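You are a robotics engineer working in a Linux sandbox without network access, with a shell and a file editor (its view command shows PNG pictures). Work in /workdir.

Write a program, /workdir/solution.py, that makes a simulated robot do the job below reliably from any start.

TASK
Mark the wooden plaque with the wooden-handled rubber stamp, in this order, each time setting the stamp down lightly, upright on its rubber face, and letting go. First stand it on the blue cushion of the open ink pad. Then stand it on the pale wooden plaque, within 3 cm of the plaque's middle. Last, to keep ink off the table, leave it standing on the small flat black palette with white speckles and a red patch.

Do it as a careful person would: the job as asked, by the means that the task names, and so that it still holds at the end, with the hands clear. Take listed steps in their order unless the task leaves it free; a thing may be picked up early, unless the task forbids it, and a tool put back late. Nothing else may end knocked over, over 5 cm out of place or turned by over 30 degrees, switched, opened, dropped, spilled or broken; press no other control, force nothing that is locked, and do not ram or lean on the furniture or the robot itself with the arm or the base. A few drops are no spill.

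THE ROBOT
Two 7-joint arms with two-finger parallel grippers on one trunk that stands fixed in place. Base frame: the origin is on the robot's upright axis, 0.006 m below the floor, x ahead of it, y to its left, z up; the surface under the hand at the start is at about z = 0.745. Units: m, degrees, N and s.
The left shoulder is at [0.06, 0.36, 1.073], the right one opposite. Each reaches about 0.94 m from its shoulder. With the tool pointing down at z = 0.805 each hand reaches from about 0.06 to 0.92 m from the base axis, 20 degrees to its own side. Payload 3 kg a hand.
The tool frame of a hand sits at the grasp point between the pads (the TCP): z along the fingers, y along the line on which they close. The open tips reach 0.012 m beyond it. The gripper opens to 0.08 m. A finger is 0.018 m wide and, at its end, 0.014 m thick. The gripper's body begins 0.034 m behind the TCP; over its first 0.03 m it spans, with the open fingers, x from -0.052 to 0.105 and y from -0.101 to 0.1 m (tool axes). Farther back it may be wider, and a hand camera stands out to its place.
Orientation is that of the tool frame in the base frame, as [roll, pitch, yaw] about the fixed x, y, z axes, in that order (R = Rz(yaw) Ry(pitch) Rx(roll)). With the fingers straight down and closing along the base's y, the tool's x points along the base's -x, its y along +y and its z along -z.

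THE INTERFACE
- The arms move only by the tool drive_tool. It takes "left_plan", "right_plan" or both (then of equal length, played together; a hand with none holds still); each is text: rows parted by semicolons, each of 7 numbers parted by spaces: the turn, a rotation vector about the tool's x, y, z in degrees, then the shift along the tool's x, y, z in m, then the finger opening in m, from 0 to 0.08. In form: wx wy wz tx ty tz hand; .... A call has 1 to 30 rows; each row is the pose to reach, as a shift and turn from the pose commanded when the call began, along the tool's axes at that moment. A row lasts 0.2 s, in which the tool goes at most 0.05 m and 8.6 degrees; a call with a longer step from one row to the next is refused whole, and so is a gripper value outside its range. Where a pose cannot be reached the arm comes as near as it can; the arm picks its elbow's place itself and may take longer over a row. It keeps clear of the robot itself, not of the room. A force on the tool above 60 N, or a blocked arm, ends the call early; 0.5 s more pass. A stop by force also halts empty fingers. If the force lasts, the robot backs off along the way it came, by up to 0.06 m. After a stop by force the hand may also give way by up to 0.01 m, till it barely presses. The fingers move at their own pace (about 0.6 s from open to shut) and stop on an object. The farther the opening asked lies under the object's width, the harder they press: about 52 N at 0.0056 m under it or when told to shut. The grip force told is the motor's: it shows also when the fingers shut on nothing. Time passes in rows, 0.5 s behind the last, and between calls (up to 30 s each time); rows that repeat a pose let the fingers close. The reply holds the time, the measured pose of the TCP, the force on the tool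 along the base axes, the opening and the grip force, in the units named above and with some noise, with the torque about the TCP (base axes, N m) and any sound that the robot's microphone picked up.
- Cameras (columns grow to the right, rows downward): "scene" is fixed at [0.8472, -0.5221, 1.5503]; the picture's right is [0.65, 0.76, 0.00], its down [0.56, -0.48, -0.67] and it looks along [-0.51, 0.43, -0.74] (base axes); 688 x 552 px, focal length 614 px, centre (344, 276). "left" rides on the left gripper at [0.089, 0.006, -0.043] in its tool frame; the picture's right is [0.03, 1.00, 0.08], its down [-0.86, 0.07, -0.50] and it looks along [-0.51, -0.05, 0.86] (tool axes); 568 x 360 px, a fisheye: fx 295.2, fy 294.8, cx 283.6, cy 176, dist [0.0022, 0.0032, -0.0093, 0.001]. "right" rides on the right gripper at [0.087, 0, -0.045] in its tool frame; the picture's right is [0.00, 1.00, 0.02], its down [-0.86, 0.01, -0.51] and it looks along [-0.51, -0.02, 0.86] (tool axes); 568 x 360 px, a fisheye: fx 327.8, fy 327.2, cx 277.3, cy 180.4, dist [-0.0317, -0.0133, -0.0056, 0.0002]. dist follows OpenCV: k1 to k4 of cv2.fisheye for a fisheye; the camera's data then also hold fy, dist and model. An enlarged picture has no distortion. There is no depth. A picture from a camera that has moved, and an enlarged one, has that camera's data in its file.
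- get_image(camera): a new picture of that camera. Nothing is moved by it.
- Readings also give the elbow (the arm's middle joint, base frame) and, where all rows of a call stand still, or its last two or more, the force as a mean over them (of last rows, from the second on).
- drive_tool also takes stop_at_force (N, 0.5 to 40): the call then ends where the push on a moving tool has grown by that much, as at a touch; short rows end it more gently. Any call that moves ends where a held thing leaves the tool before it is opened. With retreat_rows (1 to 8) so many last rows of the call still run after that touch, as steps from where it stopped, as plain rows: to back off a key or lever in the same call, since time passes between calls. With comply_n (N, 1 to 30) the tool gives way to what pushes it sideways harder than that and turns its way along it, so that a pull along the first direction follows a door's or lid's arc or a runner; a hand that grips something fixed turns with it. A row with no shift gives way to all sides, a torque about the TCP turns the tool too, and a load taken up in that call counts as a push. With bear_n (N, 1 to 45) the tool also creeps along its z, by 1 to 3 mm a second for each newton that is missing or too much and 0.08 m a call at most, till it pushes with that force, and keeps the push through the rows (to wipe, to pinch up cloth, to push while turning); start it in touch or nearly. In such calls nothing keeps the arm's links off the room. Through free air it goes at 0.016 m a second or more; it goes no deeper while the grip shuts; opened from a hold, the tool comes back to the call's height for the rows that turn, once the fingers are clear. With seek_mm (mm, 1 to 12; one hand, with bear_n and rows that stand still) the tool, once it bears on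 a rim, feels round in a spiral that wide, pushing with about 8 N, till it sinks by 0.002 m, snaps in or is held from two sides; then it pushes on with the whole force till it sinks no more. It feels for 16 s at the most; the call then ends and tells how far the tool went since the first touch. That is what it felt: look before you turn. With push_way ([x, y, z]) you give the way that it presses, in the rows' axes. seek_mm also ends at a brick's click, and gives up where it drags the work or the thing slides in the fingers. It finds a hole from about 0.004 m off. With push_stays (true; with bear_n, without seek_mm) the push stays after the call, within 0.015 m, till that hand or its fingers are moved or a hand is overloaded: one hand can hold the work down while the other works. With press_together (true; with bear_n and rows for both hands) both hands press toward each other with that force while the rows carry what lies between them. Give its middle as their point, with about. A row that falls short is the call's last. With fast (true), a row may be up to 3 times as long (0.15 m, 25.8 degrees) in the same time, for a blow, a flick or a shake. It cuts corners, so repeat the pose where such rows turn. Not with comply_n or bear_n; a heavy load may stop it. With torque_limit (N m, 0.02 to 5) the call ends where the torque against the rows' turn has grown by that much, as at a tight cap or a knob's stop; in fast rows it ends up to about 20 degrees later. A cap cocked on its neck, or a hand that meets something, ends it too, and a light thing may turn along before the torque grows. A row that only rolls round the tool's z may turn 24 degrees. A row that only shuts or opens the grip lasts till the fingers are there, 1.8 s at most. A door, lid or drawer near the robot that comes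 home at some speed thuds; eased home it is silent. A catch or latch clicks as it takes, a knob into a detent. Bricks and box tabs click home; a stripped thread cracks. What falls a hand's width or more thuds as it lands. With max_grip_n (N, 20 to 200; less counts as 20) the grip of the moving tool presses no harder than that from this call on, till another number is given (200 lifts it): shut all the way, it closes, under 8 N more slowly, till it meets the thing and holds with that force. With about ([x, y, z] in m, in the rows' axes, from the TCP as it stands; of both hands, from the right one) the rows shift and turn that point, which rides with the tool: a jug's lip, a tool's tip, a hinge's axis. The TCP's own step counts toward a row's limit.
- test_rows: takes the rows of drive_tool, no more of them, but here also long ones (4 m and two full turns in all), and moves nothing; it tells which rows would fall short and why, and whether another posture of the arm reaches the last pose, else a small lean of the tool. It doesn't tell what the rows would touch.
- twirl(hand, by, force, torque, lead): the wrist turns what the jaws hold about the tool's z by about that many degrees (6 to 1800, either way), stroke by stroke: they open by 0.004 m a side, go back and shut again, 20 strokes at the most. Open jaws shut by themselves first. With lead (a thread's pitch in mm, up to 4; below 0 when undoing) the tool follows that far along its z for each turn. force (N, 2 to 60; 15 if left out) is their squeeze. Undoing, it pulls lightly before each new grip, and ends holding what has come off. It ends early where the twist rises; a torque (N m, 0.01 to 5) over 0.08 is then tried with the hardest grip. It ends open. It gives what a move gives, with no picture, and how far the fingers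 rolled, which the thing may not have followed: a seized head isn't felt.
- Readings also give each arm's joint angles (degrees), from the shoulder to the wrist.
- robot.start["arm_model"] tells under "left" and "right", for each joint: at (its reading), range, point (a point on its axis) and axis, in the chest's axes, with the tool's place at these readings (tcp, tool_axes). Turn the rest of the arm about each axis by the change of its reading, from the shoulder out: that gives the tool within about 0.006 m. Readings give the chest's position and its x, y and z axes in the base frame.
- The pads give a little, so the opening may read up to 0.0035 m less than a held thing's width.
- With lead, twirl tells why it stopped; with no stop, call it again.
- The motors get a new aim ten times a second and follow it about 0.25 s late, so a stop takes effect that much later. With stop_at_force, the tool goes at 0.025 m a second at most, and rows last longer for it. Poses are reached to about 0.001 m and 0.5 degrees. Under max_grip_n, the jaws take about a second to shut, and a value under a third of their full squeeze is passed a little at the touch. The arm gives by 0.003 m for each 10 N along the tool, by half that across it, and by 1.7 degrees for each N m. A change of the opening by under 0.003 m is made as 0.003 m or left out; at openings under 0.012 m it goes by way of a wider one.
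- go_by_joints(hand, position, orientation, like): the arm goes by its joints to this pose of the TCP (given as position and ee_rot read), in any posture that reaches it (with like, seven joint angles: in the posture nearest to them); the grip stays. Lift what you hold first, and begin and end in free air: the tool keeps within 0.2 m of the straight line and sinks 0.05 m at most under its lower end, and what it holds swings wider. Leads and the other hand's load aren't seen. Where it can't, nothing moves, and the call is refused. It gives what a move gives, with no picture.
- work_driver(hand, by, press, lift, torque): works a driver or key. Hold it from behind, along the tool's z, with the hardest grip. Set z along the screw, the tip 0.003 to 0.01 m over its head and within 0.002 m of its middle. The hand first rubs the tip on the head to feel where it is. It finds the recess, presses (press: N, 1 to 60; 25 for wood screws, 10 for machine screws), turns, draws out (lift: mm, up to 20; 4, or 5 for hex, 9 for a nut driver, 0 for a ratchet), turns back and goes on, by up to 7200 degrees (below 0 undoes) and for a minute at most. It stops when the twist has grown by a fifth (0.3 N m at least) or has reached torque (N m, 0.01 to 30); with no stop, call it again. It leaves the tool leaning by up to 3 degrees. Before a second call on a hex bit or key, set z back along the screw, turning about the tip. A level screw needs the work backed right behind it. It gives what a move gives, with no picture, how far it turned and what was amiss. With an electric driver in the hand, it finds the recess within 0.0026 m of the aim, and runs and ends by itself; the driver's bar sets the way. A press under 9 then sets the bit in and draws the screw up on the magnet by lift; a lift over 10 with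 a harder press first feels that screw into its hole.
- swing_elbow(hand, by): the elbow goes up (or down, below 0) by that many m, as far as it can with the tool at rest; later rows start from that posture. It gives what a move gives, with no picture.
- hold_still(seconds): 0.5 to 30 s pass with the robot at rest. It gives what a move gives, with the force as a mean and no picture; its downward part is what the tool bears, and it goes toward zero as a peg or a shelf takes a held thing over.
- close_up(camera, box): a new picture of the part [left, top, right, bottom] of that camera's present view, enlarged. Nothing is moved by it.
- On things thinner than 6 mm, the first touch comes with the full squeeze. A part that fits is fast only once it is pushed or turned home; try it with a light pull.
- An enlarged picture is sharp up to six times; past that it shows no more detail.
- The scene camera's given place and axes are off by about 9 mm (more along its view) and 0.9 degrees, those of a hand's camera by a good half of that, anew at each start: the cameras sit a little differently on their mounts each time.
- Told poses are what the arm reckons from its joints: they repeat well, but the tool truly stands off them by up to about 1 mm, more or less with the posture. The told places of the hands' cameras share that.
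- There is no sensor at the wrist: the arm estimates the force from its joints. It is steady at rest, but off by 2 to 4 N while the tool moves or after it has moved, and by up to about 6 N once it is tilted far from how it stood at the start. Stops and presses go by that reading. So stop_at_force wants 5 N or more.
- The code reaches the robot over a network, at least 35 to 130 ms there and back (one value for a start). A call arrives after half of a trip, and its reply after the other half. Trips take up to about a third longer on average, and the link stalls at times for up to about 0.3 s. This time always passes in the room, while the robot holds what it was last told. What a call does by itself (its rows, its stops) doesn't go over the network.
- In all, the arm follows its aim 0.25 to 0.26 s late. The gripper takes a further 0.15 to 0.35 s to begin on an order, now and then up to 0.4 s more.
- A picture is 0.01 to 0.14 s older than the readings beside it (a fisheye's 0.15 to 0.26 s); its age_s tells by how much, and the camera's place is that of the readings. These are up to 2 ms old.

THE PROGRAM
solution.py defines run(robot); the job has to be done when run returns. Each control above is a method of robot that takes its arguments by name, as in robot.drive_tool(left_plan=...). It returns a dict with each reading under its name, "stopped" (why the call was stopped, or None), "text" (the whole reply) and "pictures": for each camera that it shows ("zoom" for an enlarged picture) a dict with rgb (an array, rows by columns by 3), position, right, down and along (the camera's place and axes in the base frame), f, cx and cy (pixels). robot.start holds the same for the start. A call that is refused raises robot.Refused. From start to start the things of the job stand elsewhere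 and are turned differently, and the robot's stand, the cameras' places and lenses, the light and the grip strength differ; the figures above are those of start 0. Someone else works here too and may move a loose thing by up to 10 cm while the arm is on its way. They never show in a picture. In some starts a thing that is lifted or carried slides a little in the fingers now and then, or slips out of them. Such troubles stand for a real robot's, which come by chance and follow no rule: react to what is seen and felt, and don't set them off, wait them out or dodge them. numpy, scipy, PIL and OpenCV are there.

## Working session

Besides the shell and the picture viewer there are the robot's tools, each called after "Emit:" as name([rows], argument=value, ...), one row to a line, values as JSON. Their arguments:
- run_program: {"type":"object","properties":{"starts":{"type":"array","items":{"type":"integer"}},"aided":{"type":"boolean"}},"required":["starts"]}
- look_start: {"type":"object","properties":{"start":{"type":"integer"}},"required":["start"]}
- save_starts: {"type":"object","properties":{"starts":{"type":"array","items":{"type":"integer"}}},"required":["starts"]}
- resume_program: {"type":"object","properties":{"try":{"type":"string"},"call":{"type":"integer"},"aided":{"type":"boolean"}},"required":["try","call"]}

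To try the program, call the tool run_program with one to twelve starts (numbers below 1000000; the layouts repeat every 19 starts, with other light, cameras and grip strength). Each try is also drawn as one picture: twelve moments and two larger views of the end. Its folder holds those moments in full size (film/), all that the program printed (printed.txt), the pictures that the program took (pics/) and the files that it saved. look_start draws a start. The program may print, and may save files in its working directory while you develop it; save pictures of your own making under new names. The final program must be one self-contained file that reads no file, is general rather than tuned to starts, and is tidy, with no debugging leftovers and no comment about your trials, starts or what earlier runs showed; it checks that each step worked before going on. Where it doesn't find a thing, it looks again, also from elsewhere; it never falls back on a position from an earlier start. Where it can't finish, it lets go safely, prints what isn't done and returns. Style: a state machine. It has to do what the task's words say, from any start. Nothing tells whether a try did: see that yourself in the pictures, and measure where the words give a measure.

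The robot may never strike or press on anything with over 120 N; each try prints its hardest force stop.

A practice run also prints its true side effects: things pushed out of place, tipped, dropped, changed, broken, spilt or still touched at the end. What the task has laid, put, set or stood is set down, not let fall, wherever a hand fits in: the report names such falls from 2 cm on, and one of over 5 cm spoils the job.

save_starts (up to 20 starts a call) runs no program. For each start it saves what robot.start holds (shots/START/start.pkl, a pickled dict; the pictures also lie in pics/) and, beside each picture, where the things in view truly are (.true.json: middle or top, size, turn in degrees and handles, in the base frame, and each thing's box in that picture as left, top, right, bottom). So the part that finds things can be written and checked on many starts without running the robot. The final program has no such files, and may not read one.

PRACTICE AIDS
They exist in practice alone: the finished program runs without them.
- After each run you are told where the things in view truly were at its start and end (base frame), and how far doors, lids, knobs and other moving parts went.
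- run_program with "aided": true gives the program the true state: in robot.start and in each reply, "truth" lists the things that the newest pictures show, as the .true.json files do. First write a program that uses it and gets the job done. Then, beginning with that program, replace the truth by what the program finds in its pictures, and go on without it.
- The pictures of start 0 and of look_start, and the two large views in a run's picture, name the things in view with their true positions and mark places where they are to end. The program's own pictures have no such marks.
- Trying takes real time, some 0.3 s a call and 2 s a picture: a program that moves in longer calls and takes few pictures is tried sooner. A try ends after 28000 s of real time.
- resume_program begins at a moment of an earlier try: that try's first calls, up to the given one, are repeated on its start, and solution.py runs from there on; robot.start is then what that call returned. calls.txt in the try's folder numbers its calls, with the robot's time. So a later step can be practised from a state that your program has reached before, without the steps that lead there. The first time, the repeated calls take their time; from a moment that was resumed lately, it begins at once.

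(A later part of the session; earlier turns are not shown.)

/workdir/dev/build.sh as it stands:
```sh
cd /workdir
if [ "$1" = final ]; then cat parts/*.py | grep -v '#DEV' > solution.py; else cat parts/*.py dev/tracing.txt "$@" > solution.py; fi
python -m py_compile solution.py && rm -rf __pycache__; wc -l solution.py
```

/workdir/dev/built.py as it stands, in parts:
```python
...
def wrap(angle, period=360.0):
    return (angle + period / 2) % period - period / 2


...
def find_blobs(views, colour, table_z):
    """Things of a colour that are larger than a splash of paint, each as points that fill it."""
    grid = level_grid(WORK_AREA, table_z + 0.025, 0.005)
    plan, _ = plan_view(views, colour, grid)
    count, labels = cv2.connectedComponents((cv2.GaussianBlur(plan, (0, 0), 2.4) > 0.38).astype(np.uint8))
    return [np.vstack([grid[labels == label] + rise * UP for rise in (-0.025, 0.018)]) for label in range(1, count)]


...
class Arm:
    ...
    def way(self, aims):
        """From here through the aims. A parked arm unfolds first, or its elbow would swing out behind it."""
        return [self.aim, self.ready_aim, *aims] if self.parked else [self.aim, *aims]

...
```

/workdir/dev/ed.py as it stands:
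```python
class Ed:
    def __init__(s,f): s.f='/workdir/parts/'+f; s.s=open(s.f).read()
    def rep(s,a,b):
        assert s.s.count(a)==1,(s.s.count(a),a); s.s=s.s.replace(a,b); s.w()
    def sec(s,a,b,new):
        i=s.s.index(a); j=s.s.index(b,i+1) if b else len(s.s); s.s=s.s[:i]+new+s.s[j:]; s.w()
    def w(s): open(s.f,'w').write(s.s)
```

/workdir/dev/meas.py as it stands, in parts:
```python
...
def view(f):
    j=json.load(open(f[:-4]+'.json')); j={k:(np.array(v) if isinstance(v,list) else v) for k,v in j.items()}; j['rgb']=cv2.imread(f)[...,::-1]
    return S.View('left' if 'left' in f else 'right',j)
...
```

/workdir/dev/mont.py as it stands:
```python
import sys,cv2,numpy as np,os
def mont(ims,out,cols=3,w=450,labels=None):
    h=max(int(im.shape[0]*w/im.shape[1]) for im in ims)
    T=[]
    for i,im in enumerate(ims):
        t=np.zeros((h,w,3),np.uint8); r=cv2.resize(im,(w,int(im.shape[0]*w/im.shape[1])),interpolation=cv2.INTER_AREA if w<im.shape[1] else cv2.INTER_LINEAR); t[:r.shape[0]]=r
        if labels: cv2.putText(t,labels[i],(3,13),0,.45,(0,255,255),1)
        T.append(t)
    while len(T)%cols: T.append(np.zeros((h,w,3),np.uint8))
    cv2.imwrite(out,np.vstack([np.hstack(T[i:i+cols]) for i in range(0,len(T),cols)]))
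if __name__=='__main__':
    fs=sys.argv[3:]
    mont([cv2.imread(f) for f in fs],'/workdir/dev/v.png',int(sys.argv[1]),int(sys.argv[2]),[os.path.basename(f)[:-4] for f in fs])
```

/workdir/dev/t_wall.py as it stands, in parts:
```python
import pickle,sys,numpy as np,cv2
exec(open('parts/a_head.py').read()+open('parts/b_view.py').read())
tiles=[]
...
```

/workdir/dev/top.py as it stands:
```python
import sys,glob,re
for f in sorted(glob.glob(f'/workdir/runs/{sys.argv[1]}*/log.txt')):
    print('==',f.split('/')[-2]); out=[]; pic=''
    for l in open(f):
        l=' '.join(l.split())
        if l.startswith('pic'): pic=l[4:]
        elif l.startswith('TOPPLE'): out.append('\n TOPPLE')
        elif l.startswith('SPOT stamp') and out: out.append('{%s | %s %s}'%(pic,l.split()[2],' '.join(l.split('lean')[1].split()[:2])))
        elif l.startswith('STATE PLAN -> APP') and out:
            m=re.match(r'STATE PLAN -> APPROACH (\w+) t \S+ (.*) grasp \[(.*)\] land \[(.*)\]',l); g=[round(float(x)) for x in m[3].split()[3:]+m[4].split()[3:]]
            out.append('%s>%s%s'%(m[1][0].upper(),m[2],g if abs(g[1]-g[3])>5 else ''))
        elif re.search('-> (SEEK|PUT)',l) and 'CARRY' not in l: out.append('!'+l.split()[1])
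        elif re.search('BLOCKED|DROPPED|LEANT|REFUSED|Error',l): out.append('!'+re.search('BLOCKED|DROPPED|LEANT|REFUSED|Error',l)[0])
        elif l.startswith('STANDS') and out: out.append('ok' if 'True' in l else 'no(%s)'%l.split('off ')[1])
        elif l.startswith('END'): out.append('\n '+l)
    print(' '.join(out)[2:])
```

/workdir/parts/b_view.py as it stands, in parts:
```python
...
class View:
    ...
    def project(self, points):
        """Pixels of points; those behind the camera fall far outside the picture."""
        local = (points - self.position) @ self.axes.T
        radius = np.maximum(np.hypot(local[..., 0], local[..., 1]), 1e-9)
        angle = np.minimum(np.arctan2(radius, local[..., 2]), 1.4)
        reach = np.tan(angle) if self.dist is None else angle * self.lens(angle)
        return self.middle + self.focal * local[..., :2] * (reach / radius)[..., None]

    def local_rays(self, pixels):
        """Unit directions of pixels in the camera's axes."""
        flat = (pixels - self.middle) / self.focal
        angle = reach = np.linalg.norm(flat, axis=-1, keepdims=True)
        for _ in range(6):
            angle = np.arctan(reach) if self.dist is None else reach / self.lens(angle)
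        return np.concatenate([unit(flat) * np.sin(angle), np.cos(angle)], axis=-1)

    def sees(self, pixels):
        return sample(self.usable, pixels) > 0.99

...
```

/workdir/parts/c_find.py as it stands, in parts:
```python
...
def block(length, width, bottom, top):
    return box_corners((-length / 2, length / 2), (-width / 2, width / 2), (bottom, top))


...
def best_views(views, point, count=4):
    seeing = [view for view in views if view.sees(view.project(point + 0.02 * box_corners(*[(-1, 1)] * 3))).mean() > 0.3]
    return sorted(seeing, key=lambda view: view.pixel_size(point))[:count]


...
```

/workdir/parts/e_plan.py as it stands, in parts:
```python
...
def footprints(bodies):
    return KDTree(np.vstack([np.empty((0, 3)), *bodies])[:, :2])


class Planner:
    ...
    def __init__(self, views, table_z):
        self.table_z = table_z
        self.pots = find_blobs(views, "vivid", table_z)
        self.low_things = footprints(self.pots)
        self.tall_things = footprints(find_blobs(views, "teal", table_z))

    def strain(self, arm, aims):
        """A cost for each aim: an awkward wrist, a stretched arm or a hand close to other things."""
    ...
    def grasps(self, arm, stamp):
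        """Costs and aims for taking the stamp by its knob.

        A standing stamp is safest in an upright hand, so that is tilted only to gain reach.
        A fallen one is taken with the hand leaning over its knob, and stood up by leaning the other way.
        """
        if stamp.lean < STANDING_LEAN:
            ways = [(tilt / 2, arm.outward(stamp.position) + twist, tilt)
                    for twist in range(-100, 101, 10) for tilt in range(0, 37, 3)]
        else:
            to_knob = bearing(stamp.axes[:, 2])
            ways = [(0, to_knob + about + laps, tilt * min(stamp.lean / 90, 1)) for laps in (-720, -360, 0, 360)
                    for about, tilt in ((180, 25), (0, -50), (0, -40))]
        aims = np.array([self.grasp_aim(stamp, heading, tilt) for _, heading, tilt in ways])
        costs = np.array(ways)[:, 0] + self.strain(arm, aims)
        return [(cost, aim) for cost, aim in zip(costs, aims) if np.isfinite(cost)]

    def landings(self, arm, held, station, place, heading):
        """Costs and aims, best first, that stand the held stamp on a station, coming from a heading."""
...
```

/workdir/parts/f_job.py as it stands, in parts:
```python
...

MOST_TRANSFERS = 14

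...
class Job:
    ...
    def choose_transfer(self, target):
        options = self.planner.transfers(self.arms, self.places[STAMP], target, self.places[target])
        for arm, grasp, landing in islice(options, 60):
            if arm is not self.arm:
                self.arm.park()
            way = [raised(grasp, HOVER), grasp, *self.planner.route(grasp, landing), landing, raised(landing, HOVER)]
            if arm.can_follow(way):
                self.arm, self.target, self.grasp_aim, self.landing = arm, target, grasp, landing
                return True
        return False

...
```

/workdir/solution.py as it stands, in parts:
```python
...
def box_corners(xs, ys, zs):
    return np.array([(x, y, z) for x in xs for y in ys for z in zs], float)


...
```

```bash
cd /workdir && python - <<'E'
import sys; sys.path.insert(0,'dev')
from ed import Ed
Ed('b_view.py').sec('    def local_rays','    def sees','')
Ed('c_find.py').rep('''    seeing = [view for view in views if view.sees(view.project(point + 0.02 * box_corners(*[(-1, 1)] * 3))).mean() > 0.3]
''','''    cube = point + block(0.04, 0.04, -0.02, 0.02)
    seeing = [view for view in views if view.sees(view.project(cube)).mean() > 0.3]
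''')
E
sh dev/build.sh final; grep -n -B3 -A1 "^# -----" solution.py | cut -c1-60 | head -70; sh dev/build.sh dev/topple.txt
```

```text
1202 solution.py
21-WORK_AREA = ((0.15, 0.95), (-0.65, 0.65))
22-
23-
24:# -------------------------------------------------------
25-
--
53-    return np.stack([x, y, np.full_like(x, z)], axis=-1)
54-
55-
56:# -------------------------------------------------------
57-
--
125-    return [finger, finger * (1, -1, 1)]
126-
127-
128:# ------------------------------------------------------
129-
--
204-    return fixes, float(table)
205-
206-
207:# ------------------------------------------------------
208-
--
245-    }
246-
247-
248:# ------------------------------------------------------
249-
--
332-FREE = np.eye(6)
333-
334-
335:# ------------------------------------------------------
336-
--
560-    return [np.vstack([grid[labels == label] + rise * UP
561-
562-
563:# ------------------------------------------------------
564-#
--
717-            self.parked = self.move([self.parked_aim]) i
718-
719-
720:# ------------------------------------------------------
721-
--
843-        return [raised(aim, z - aim[2]) for aim in way]
844-
845-
846:# ------------------------------------------------------
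847-
1271 solution.py
```

Emit:
run_program(starts=[84,81,87], aided=true)

```text
start 84: the program ran to its end; ended at 418 s after 241 calls; force stops 0; side effects: none; picture: runs/021_start84/film.png
truly, at the start (base frame, m): rubber stamp middle [0.337, 0.059, 0.77], turned -80.0 degrees; ink pad top [0.498, 0.168, 0.745], turned 42.0 degrees; wooden plaque middle [0.32, -0.145, 0.739], turned -167.0 degrees; black paint palette middle [0.613, -0.042, 0.736], turned 17.0 degrees; embosser lever middle [0.762, 0.248, 0.874], turned to -65.0 degrees (shut -65.0, open 0.0); ink pad middle [0.474, 0.194, 0.739], turned 42.0 degrees; paint pot middle [0.536, -0.18, 0.751], turned -51.0 degrees; paint brush middle [0.649, -0.301, 0.736], turned 6.0 degrees; water jar middle [0.752, -0.215, 0.774], turned -125.0 degrees; foiled card token middle [0.635, 0.118, 0.733], turned -49.0 degrees; foiled card token middle [0.733, 0.176, 0.733], turned -93.0 degrees; bead jar middle [0.682, -0.39, 0.779], turned -110.0 degrees; yellow bowl middle [0.504, -0.39, 0.751], turned -125.0 degrees; desk fan vanes middle [0.893, -0.09, 0.996], turned to 0.0 degrees (shut 0.0, open 180.0); bottle cap middle [0.707, -0.559, 0.905], turned -74.0 degrees; crayon stub middle [0.747, -0.438, 0.735], turned -97.0 degrees
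truly, at the end (base frame, m): rubber stamp middle [0.61, -0.041, 0.779], turned -90.0 degrees; ink pad top [0.499, 0.168, 0.745], turned 42.0 degrees; wooden plaque middle [0.32, -0.145, 0.739], turned -167.0 degrees; black paint palette middle [0.613, -0.042, 0.736], turned 17.0 degrees; yellow bowl middle [0.504, -0.39, 0.751], turned -125.0 degrees; index card middle [0.517, -0.548, 0.731], its own corners [[0.483, -0.482, 0.731], [0.475, -0.609, 0.731], [0.551, -0.614, 0.731], [0.559, -0.487, 0.731]], 100% lying open; bottle cap middle [0.707, -0.559, 0.905], turned -74.0 degrees; ink pad middle [0.475, 0.195, 0.739], turned 42.0 degrees; glue stick cap middle [0.63, -0.62, 0.809], turned -104.0 degrees
truly, parts that move: embosser lever turns from -65 (shut) to 0 (open) degrees: -65 at the start, -65 to -65 on the way, -65 at the end; desk fan vanes turns from 0 (shut) to 180 (open) degrees: 0 at the start, 0 to 0 on the way, 0 at the end; glue gun trigger slides from 0 (shut) to 12 (open) mm: -0 at the start, -0 to -0 on the way, -0 at the end; desk fan speed dial turns from 0 (shut) to 120 (open) degrees: 0 at the start, 0 to 0 on the way, 0 at the end; kitchen scale tare button slides from 0 (shut) to 2 (open) mm: -0 at the start, -0 to -0 on the way, -0 at the end
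The stamp stands on the ink pad.
The stamp stands on the plaque.
The stamp stands on the palette.

start 81: the program ran to its end; ended at 437 s after 235 calls; force stops 0; side effects: none; picture: runs/021_start81/film.png
truly, at the start (base frame, m): rubber stamp middle [0.618, -0.05, 0.774], turned -101.0 degrees; ink pad top [0.609, 0.294, 0.749], turned -97.0 degrees; wooden plaque middle [0.572, -0.342, 0.743], turned 57.0 degrees; black paint palette middle [0.689, -0.089, 0.74], turned 149.0 degrees; ink pad middle [0.645, 0.29, 0.743], turned -97.0 degrees; foiled card token middle [0.72, 0.114, 0.737], turned -153.0 degrees; embosser lever middle [0.895, 0.213, 0.878], turned to -65.0 degrees (shut -65.0, open 0.0); foiled card token middle [0.794, 0.086, 0.737], turned -80.0 degrees; yellow bowl middle [0.681, -0.428, 0.754], turned -107.0 degrees; paint pot middle [0.767, -0.212, 0.755], turned -132.0 degrees; paint brush middle [0.769, -0.284, 0.74], turned -11.0 degrees; bead jar middle [0.823, -0.409, 0.782], turned -68.0 degrees; water jar middle [0.865, -0.212, 0.777], turned -38.0 degrees; varnish pot middle [0.987, 0.047, 0.757], turned -50.0 degrees; water bottle middle [0.812, -0.526, 0.824], turned -130.0 degrees; index card middle [0.68, -0.592, 0.735], its own corners [[0.644, -0.528, 0.735], [0.64, -0.655, 0.735], [0.716, -0.657, 0.735], [0.72, -0.53, 0.735]], 100% lying open
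truly, at the end (base frame, m): rubber stamp middle [0.691, -0.088, 0.783], turned 57.0 degrees; ink pad top [0.611, 0.298, 0.749], turned -97.0 degrees; wooden plaque middle [0.572, -0.342, 0.743], turned 57.0 degrees; black paint palette middle [0.689, -0.089, 0.74], turned 149.0 degrees
truly, parts that move: embosser lever turns from -65 (shut) to 0 (open) degrees: -65 at the start, -65 to -65 on the way, -65 at the end; desk fan speed dial turns from 0 (shut) to 120 (open) degrees: 0 at the start, 0 to 0 on the way, 0 at the end; desk fan vanes turns from 0 (shut) to 180 (open) degrees: 0 at the start, 0 to 0 on the way, 0 at the end; kitchen scale tare button slides from 0 (shut) to 2 (open) mm: -0 at the start, -0 to -0 on the way, -0 at the end
The stamp stands on the ink pad.
The stamp stands on the plaque.
The stamp stands on the palette.

start 87: the program ran to its end; ended at 557 s after 314 calls; force stops 0; side effects: stamp tipped; picture: runs/021_start87/film.png
truly, at the start (base frame, m): rubber stamp middle [0.42, 0.059, 0.777], turned -80.0 degrees; ink pad top [0.379, 0.2, 0.752], turned -98.0 degrees; wooden plaque middle [0.421, -0.25, 0.746], turned 70.0 degrees; black paint palette middle [0.711, -0.122, 0.743], turned 126.0 degrees; yellow bowl middle [0.592, -0.4, 0.758], turned -83.0 degrees; bottle cap middle [0.8, -0.503, 0.912], turned -63.0 degrees; paint brush middle [0.711, -0.323, 0.743], turned 4.0 degrees; paint pot middle [0.616, -0.197, 0.758], turned -37.0 degrees; bead jar middle [0.768, -0.421, 0.786], turned -94.0 degrees; ink pad middle [0.414, 0.194, 0.746], turned -98.0 degrees; foiled card token middle [0.651, 0.142, 0.74], turned -91.0 degrees; water bottle middle [0.8, -0.503, 0.827], turned -63.0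 degrees; embosser lever middle [0.783, 0.243, 0.881], turned to -65.0 degrees (shut -65.0, open 0.0); glue stick cap middle [0.763, -0.58, 0.821], turned -35.0 degrees; index card middle [0.629, -0.576, 0.738], its own corners [[0.588, -0.514, 0.738], [0.594, -0.641, 0.738], [0.67, -0.637, 0.738], [0.664, -0.511, 0.738]], 100% lying open; water jar middle [0.817, -0.235, 0.781], turned -91.0 degrees
truly, at the end (base frame, m): rubber stamp middle [0.463, -0.148, 0.754], turned 176.0 degrees; ink pad top [0.377, 0.202, 0.752], turned -98.0 degrees; wooden plaque middle [0.421, -0.251, 0.746], turned 70.0 degrees; black paint palette middle [0.711, -0.122, 0.743], turned 126.0 degrees; ink pad middle [0.413, 0.197, 0.746], turned -98.0 degrees
truly, parts that move: embosser lever turns from -65 (shut) to 0 (open) degrees: -65 at the start, -65 to -65 on the way, -65 at the end; desk fan vanes turns from 0 (shut) to 180 (open) degrees: 0 at the start, 0 to 0 on the way, 0 at the end; desk fan speed dial turns from 0 (shut) to 120 (open) degrees: 0 at the start, 0 to 0 on the way, 0 at the end
The stamp stands on the ink pad.
The stamp stands on the plaque.
Not done: standing the stamp on the palette (too many attempts have failed).
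```

```bash
cd /workdir && python dev/top.py 021; grep -h STANDS runs/021*/log.txt | grep True; sh dev/build.sh final
```

```text
== 021_start81
TOPPLE {14 [0.612, 0.227, 0.757] -38.0 109 | True 106 0.88/0.97} L>table[52, 25, -88, -74] no(187.0 margin -158.7) L>ink pad ok R>plaque 
 TOPPLE {26 [0.604, 0.17, 0.75] 17.0 89 | True 87 0.84/0.97} L>plaque[-73, -48, -95, 39] {32 [0.57, -0.323, 0.79] -5.0 0 | True 0 0.86/0.98} no(19.3 margin -3.0) R>plaque ok R>palette 
 TOPPLE {41 [0.661, -0.253, 0.75] 132.0 89 | True 88 0.66/0.95} R>palette[42, -39, -33, 49] {47 [0.691, -0.088, 0.783] 57.0 0 | True 0 0.74/0.97} ok 
 END done 3 transfers 8 t 436.6 elbows [0.3879, -0.42]
== 021_start84
TOPPLE {14 [0.397, 0.102, 0.747] -68.0 89 | True 86 0.66/0.90} R>table[22, -48, 95, 38] {20 [0.379, 0.063, 0.77] 6.0 0 | True 0 0.68/0.96} no(158.1 margin -141.7) L>ink pad ok L>plaque 
 TOPPLE {29 [0.476, 0.09, 0.756] -42.0 73 | True 71 0.71/0.85} R>plaque[49, -32, 86, 39] !GRASP {34 [0.433, 0.016, 0.747] -81.0 89 | True 86 0.70/0.93} R>plaque[9, -38, 91, 48] !BLOCKED !BLOCKED {40 [0.322, -0.148, 0.786] 1.0 0 | True 0 0.82/0.96} ok R>palette 
 TOPPLE {45 [0.511, -0.031, 0.747] -13.0 89 | True 85 0.70/0.86} R>palette[77, -47, 0, 38] {51 [0.61, -0.041, 0.779] -90.0 0 | True 0 0.73/0.89} ok 
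 END done 3 transfers 8 t 417.7 elbows [0.3861, -0.583]
== 021_start87
TOPPLE {14 [0.455, 0.139, 0.756] -36.0 85 | True 82 0.82/0.93} L>table[-126, 23, -90, -60] no(161.7 margin -127.2) L>ink pad ok L>plaque 
 TOPPLE {26 [0.41, 0.022, 0.754] -43.0 89 | True 86 0.78/0.92} R>plaque[48, -48, -27, 38] ok R>palette 
 TOPPLE {37 [0.463, -0.148, 0.754] 176.0 89 | True 88 0.75/0.89} R>palette[86, 25, 109, -64] !GRASP {42 [0.463, -0.148, 0.754] 176.0 89 | True 89 0.74/0.91} R>palette[86, 25, 108, -64] !GRASP {47 [0.463, -0.148, 0.754] 176.0 89 | True 89 0.73/0.93} R>palette[86, 25, 108, -64] !GRASP {52 [0.463, -0.148, 0.754] 176.0 89 | True 89 0.73/0.92} R>palette[86, 25, 108, -64] !GRASP {57 [0.463, -0.148, 0.754] 176.0 89 | True 89 0.73/0.93} R>palette[86, 25, 108, -64] !GRASP {62 [0.463, -0.148, 0.754] 176.0 89 | True 89 0.74/0.90} R>palette[86, 25, 108, -64] !GRASP {67 [0.463, -0.148, 0.754] 176.0 89 | True 89 0.73/0.93} R>palette[86, 25, 108, -64] !GRASP {72 [0.463, -0.148, 0.754] 176.0 89 | True 89 0.73/0.90} R>palette[86, 25, 109, -64] !GRASP {77 [0.463, -0.148, 0.754] 176.0 89 | True 89 0.73/0.91} 
 END done 2 transfers 15 t 557.4 elbows [0.4209, -0.4289]
  STANDS ink pad True off 0.3 margin 14.7
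  STANDS plaque True off 1.0 margin 21.2
  STANDS palette True off 0.8 margin 17.5
  STANDS ink pad True off 1.6 margin 12.3
  STANDS plaque True off 2.5 margin 19.8
  STANDS palette True off 2.7 margin 12.0
  STANDS ink pad True off 1.3 margin 13.6
  STANDS plaque True off 0.7 margin 23.7
1202 solution.py
```

```bash
cd /workdir && grep -A8 "pic 38 " runs/021_start87/log.txt | sed 's/  */ /g' | cut -c1-220; grep -B2 -A3 BLOCKED runs/021_start84/log.txt | sed 's/  */ /g' | cut -c1-260; cd runs/021_start87/pics; fs=$(ls *.png | grep -v ^000 | sed -n '39,40p'); python /workdir/dev/mont.py 2 568 $fs
```

```text
 pic 38 [0.463, -0.148, 0.754] 176.0 89
 TRACK True [ 0.466 -0.108 0.753] yaw 175 lean 88 0.82/0.67
STATE APPROACH -> GRASP right t 333.2
 move right ARRIVED [ 0.461 -0.169 0.756 86.179 24.534] err [-0.3 -0.2 0.2 0.1 0.2] op 0.0418 F [-1.4, -1.8, -0.3] {'step': 0.005, 'touch': 10} q [153.6, -36.3, -134.6, 148.0, 28.9, -2.5, -103.8] 
 pic 39 [0.463, -0.148, 0.754] 176.0 89
 TRACK False [ 0.466 -0.108 0.753] yaw 175 lean 88 0.60/0.58
STATE GRASP -> SEEK_STAMP right t 341.2 op 0.0418
 move right ARRIVED [ 0.461 -0.169 0.909 86.3 24.7 ] err [ 0.5 1.1 -0.5 -0.3 -0.2] op 0.0418 F [0.1, -0.9, -1.0] {'step': 0.02} q [129.7, 6.7, -106.3, 149.7, 57.4, 33.8, -111.4] 
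 move right ARRIVED [ 0.462 -0.168 0.938 25.494 0. ] err [ 0. 0.5 -0.1 0. -0. ] op 0.0799 F [-1.7, -0.1, 0.5] {} q [122.9, 37.8, -96.4, 143.2, 49.1, 53.7, -35.0] 
 pic 37 [0.322, -0.148, 0.786] 1.0 0
 TRACK False [ 0.321 -0.15 0.747] yaw 11 lean 0 0.81/1.00
 move right BLOCKED [ 0.33 -0.138 0.931 39.356 0. ] err [ -3.7 -4.2 -18. 28.4 26.8] op 0.0795 F [-2.8, -1.6, -2.3] {} q [-118.4, 21.2, 164.9, 173.4, 63.5, 4.4, -84.0] ['right hand out of reach, approached as far as the arm can: row 6 (row 6: joint 3, 4 at its 
 move right BLOCKED [ 0.479 -0.573 1.073 -27. 0. ] err [-151.3 429.3 -159.4 94.3 26.9] op 0.0795 F [-1.7, -0.4, -1.2] {} q [-118.5, 21.4, 164.8, 173.5, 63.5, 4.2, -83.8] ['right hand out of reach, approached as far as the arm can: row 1 (row 1: joint 3, 4 at i
 byjoints right [-29.2, -13.4, 2.0, 133.2, 0.6, 60.1, -0.5] None
 move right ARRIVED [ 0.327 -0.496 1.113 -27. 0. ] err [ 0.5 0.2 0.1 0.1 -0. ] op 0.0795 F [1.2, -0.9, 1.3] {} q [-28.2, -48.0, 1.0, 153.9, 0.8, 74.1, -0.8] 
 move right ARRIVED [ 0.33 -0.138 0.931 39.356 0. ] err [-0.6 -0.3 0.1 0.2 -0.3] op 0.0795 F [0.0, -0.6, -0.3] {} q [15.8, -22.4, 26.6, 163.4, 15.9, 38.2, -11.6] 
```

View /workdir/dev/v.png

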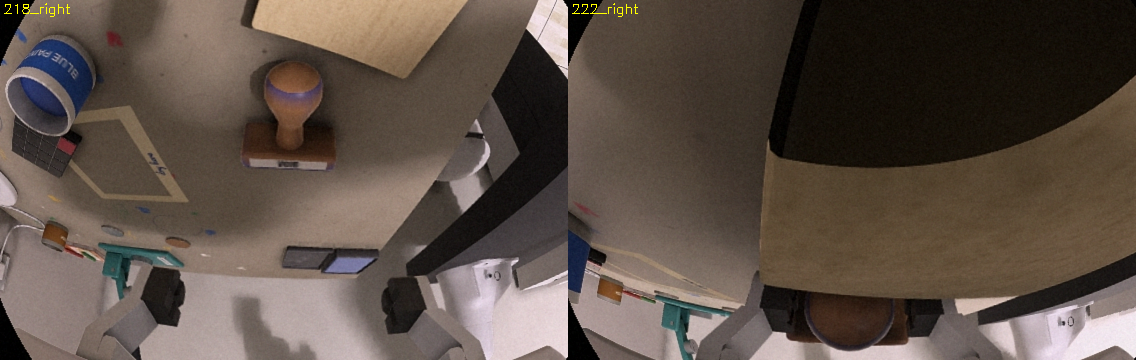

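```bash
cd /workdir && python - <<'E'
import sys; sys.path.insert(0,'dev')
from ed import Ed
e=Ed('e_plan.py')
e.rep('''        self.tall_things = footprints(find_blobs(views, "teal", table_z))
''','''        self.tall_things = footprints(find_blobs(views, "teal", table_z))
        self.tried_grasps = []
''')
e.rep('''by leaning the other way.
''','''by leaning the other way.
        A grasp costs more each time that one like it has been tried.
''')
e.rep("((180, 25), (0, -50), (0, -40))","((180, 25), (180, 17), (0, -50), (0, -40))")
e.rep('''        costs = np.array(ways)[:, 0] + self.strain(arm, aims)
''','''        costs = np.array(ways)[:, 0] + self.strain(arm, aims)
        for tried in self.tried_grasps:
            costs += 3 * (abs(wrap(aims - tried)) < (0.015, 0.015, 0.015, 15, 5)).all(1)
''')
e=Ed('f_job.py')
e.rep('''arm, target, grasp, landing
                return True''','''arm, target, grasp, landing
                self.planner.tried_grasps.append(grasp)
                return True''')
e.rep("MOST_TRANSFERS = 14","MOST_TRANSFERS = 20")
E
sh dev/build.sh dev/topple.txt; grep -n get_image runs/021_start87/calls.txt | sed -n '36,40p'
cat > dev/resume.txt <<'E'
def prepare(job): job.stations_done=2
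E
sh dev/build.sh dev/resume.txt
```

```text
1276 solution.py
174:174 319.0 s get_image
176:176 321.7 s get_image
181:181 328.4 s get_image
185:185 333.3 s get_image
188:188 341.2 s get_image
1263 solution.py
```

Emit:
resume_program(try="021_start87", call=181, aided=true)

```text
start 87: the program ran to its end; ended at 511 s after 103 calls; force stops 0; side effects: none; picture: runs/022_start87/film.png
truly, at the start (base frame, m): rubber stamp middle [0.42, 0.059, 0.777], turned -80.0 degrees; ink pad top [0.379, 0.2, 0.752], turned -98.0 degrees; wooden plaque middle [0.421, -0.25, 0.746], turned 70.0 degrees; black paint palette middle [0.711, -0.122, 0.743], turned 126.0 degrees; yellow bowl middle [0.592, -0.4, 0.758], turned -83.0 degrees; bottle cap middle [0.8, -0.503, 0.912], turned -63.0 degrees; paint brush middle [0.711, -0.323, 0.743], turned 4.0 degrees; paint pot middle [0.616, -0.197, 0.758], turned -37.0 degrees; bead jar middle [0.768, -0.421, 0.786], turned -94.0 degrees; ink pad middle [0.414, 0.194, 0.746], turned -98.0 degrees; foiled card token middle [0.651, 0.142, 0.74], turned -91.0 degrees; water bottle middle [0.8, -0.503, 0.827], turned -63.0 degrees; embosser lever middle [0.783, 0.243, 0.881], turned to -65.0 degrees (shut -65.0, open 0.0); glue stick cap middle [0.763, -0.58, 0.821], turned -35.0 degrees; index card middle [0.629, -0.576, 0.738], its own corners [[0.588, -0.514, 0.738], [0.594, -0.641, 0.738], [0.67, -0.637, 0.738], [0.664, -0.511, 0.738]], 100% lying open; water jar middle [0.817, -0.235, 0.781], turned -91.0 degrees
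truly, at the end (base frame, m): rubber stamp middle [0.711, -0.121, 0.787], turned -179.0 degrees; ink pad top [0.377, 0.202, 0.752], turned -98.0 degrees; wooden plaque middle [0.421, -0.251, 0.746], turned 70.0 degrees; black paint palette middle [0.711, -0.122, 0.743], turned 126.0 degrees; ink pad middle [0.413, 0.197, 0.746], turned -98.0 degrees
truly, parts that move: embosser lever turns from -65 (shut) to 0 (open) degrees: -65 at the start, -65 to -65 on the way, -65 at the end; desk fan vanes turns from 0 (shut) to 180 (open) degrees: 0 at the start, 0 to 0 on the way, 0 at the end; desk fan speed dial turns from 0 (shut) to 120 (open) degrees: 0 at the start, 0 to 0 on the way, 0 at the end; glue gun trigger slides from 0 (shut) to 12 (open) mm: -0 at the start, -0 to -0 on the way, -0 at the end
The stamp stands on the palette.
```

```bash
cd /workdir && d=$(ls -d runs/022*); echo $d; grep -E "STATE|TRACK|STANDS|END|BLOCKED" $d/log.txt | sed 's/  */ /g' | cut -c1-170; sh dev/build.sh final
```

```text
runs/022_start87
STATE SURVEY -> PLAN right t 379.2 z 0.7373
STATE PLAN -> APPROACH right t 379.2 palette grasp [ 0.461 -0.17 0.757 85.058 15.87 ] land [ 0.71 -0.123 0.808 108.671 -68.147]
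 TRACK False [ 0.466 -0.109 0.751] yaw 176 lean 84 0.79/0.60
STATE APPROACH -> SEEK_STAMP right t 396.7
STATE SEEK_STAMP -> PLAN right t 409.2
STATE PLAN -> APPROACH right t 409.2 palette grasp [ 0.462 -0.169 0.755 85.923 24.838] land [ 0.71 -0.12 0.808 108.177 -64.579]
 TRACK True [ 0.466 -0.107 0.753] yaw 175 lean 89 0.84/0.66
STATE APPROACH -> GRASP right t 412.4
 TRACK False [ 0.466 -0.107 0.753] yaw 175 lean 89 0.52/0.58
STATE GRASP -> SEEK_STAMP right t 420.4 op 0.0418
STATE SEEK_STAMP -> PLAN right t 435.6
STATE PLAN -> APPROACH left t 444.4 palette grasp [ 0.462 -0.169 0.755 -93.982 -39.386] land [ 0.711 -0.121 0.808 -89.489 49.233]
 TRACK True [ 0.468 -0.109 0.752] yaw 175 lean 89 0.70/0.95
STATE APPROACH -> GRASP left t 451.0
 TRACK True [ 0.468 -0.109 0.752] yaw 176 lean 89 0.72/0.87
STATE GRASP -> CARRY left t 461.1 op 0.0299
STATE CARRY -> SET_DOWN left t 469.3
STATE SET_DOWN -> CHECK left t 485.2
 TRACK False [ 0.713 -0.125 0.747] yaw -177 lean 0 0.60/1.00
 STANDS palette True off 2.2 margin 6.5
STATE CHECK -> DONE left t 496.5
END done 3 transfers 3 t 511.0 elbows [0.4761, -0.479]
1207 solution.py
```

```bash
cd /workdir && sh dev/build.sh final && grep -c -E "DEV|DBG|truth|open\(|pickle" solution.py; awk 'length>120' solution.py; md5sum solution.py
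```

```text
1207 solution.py
0
5bd640a028f96eb43404d21071bb677a  solution.py
```

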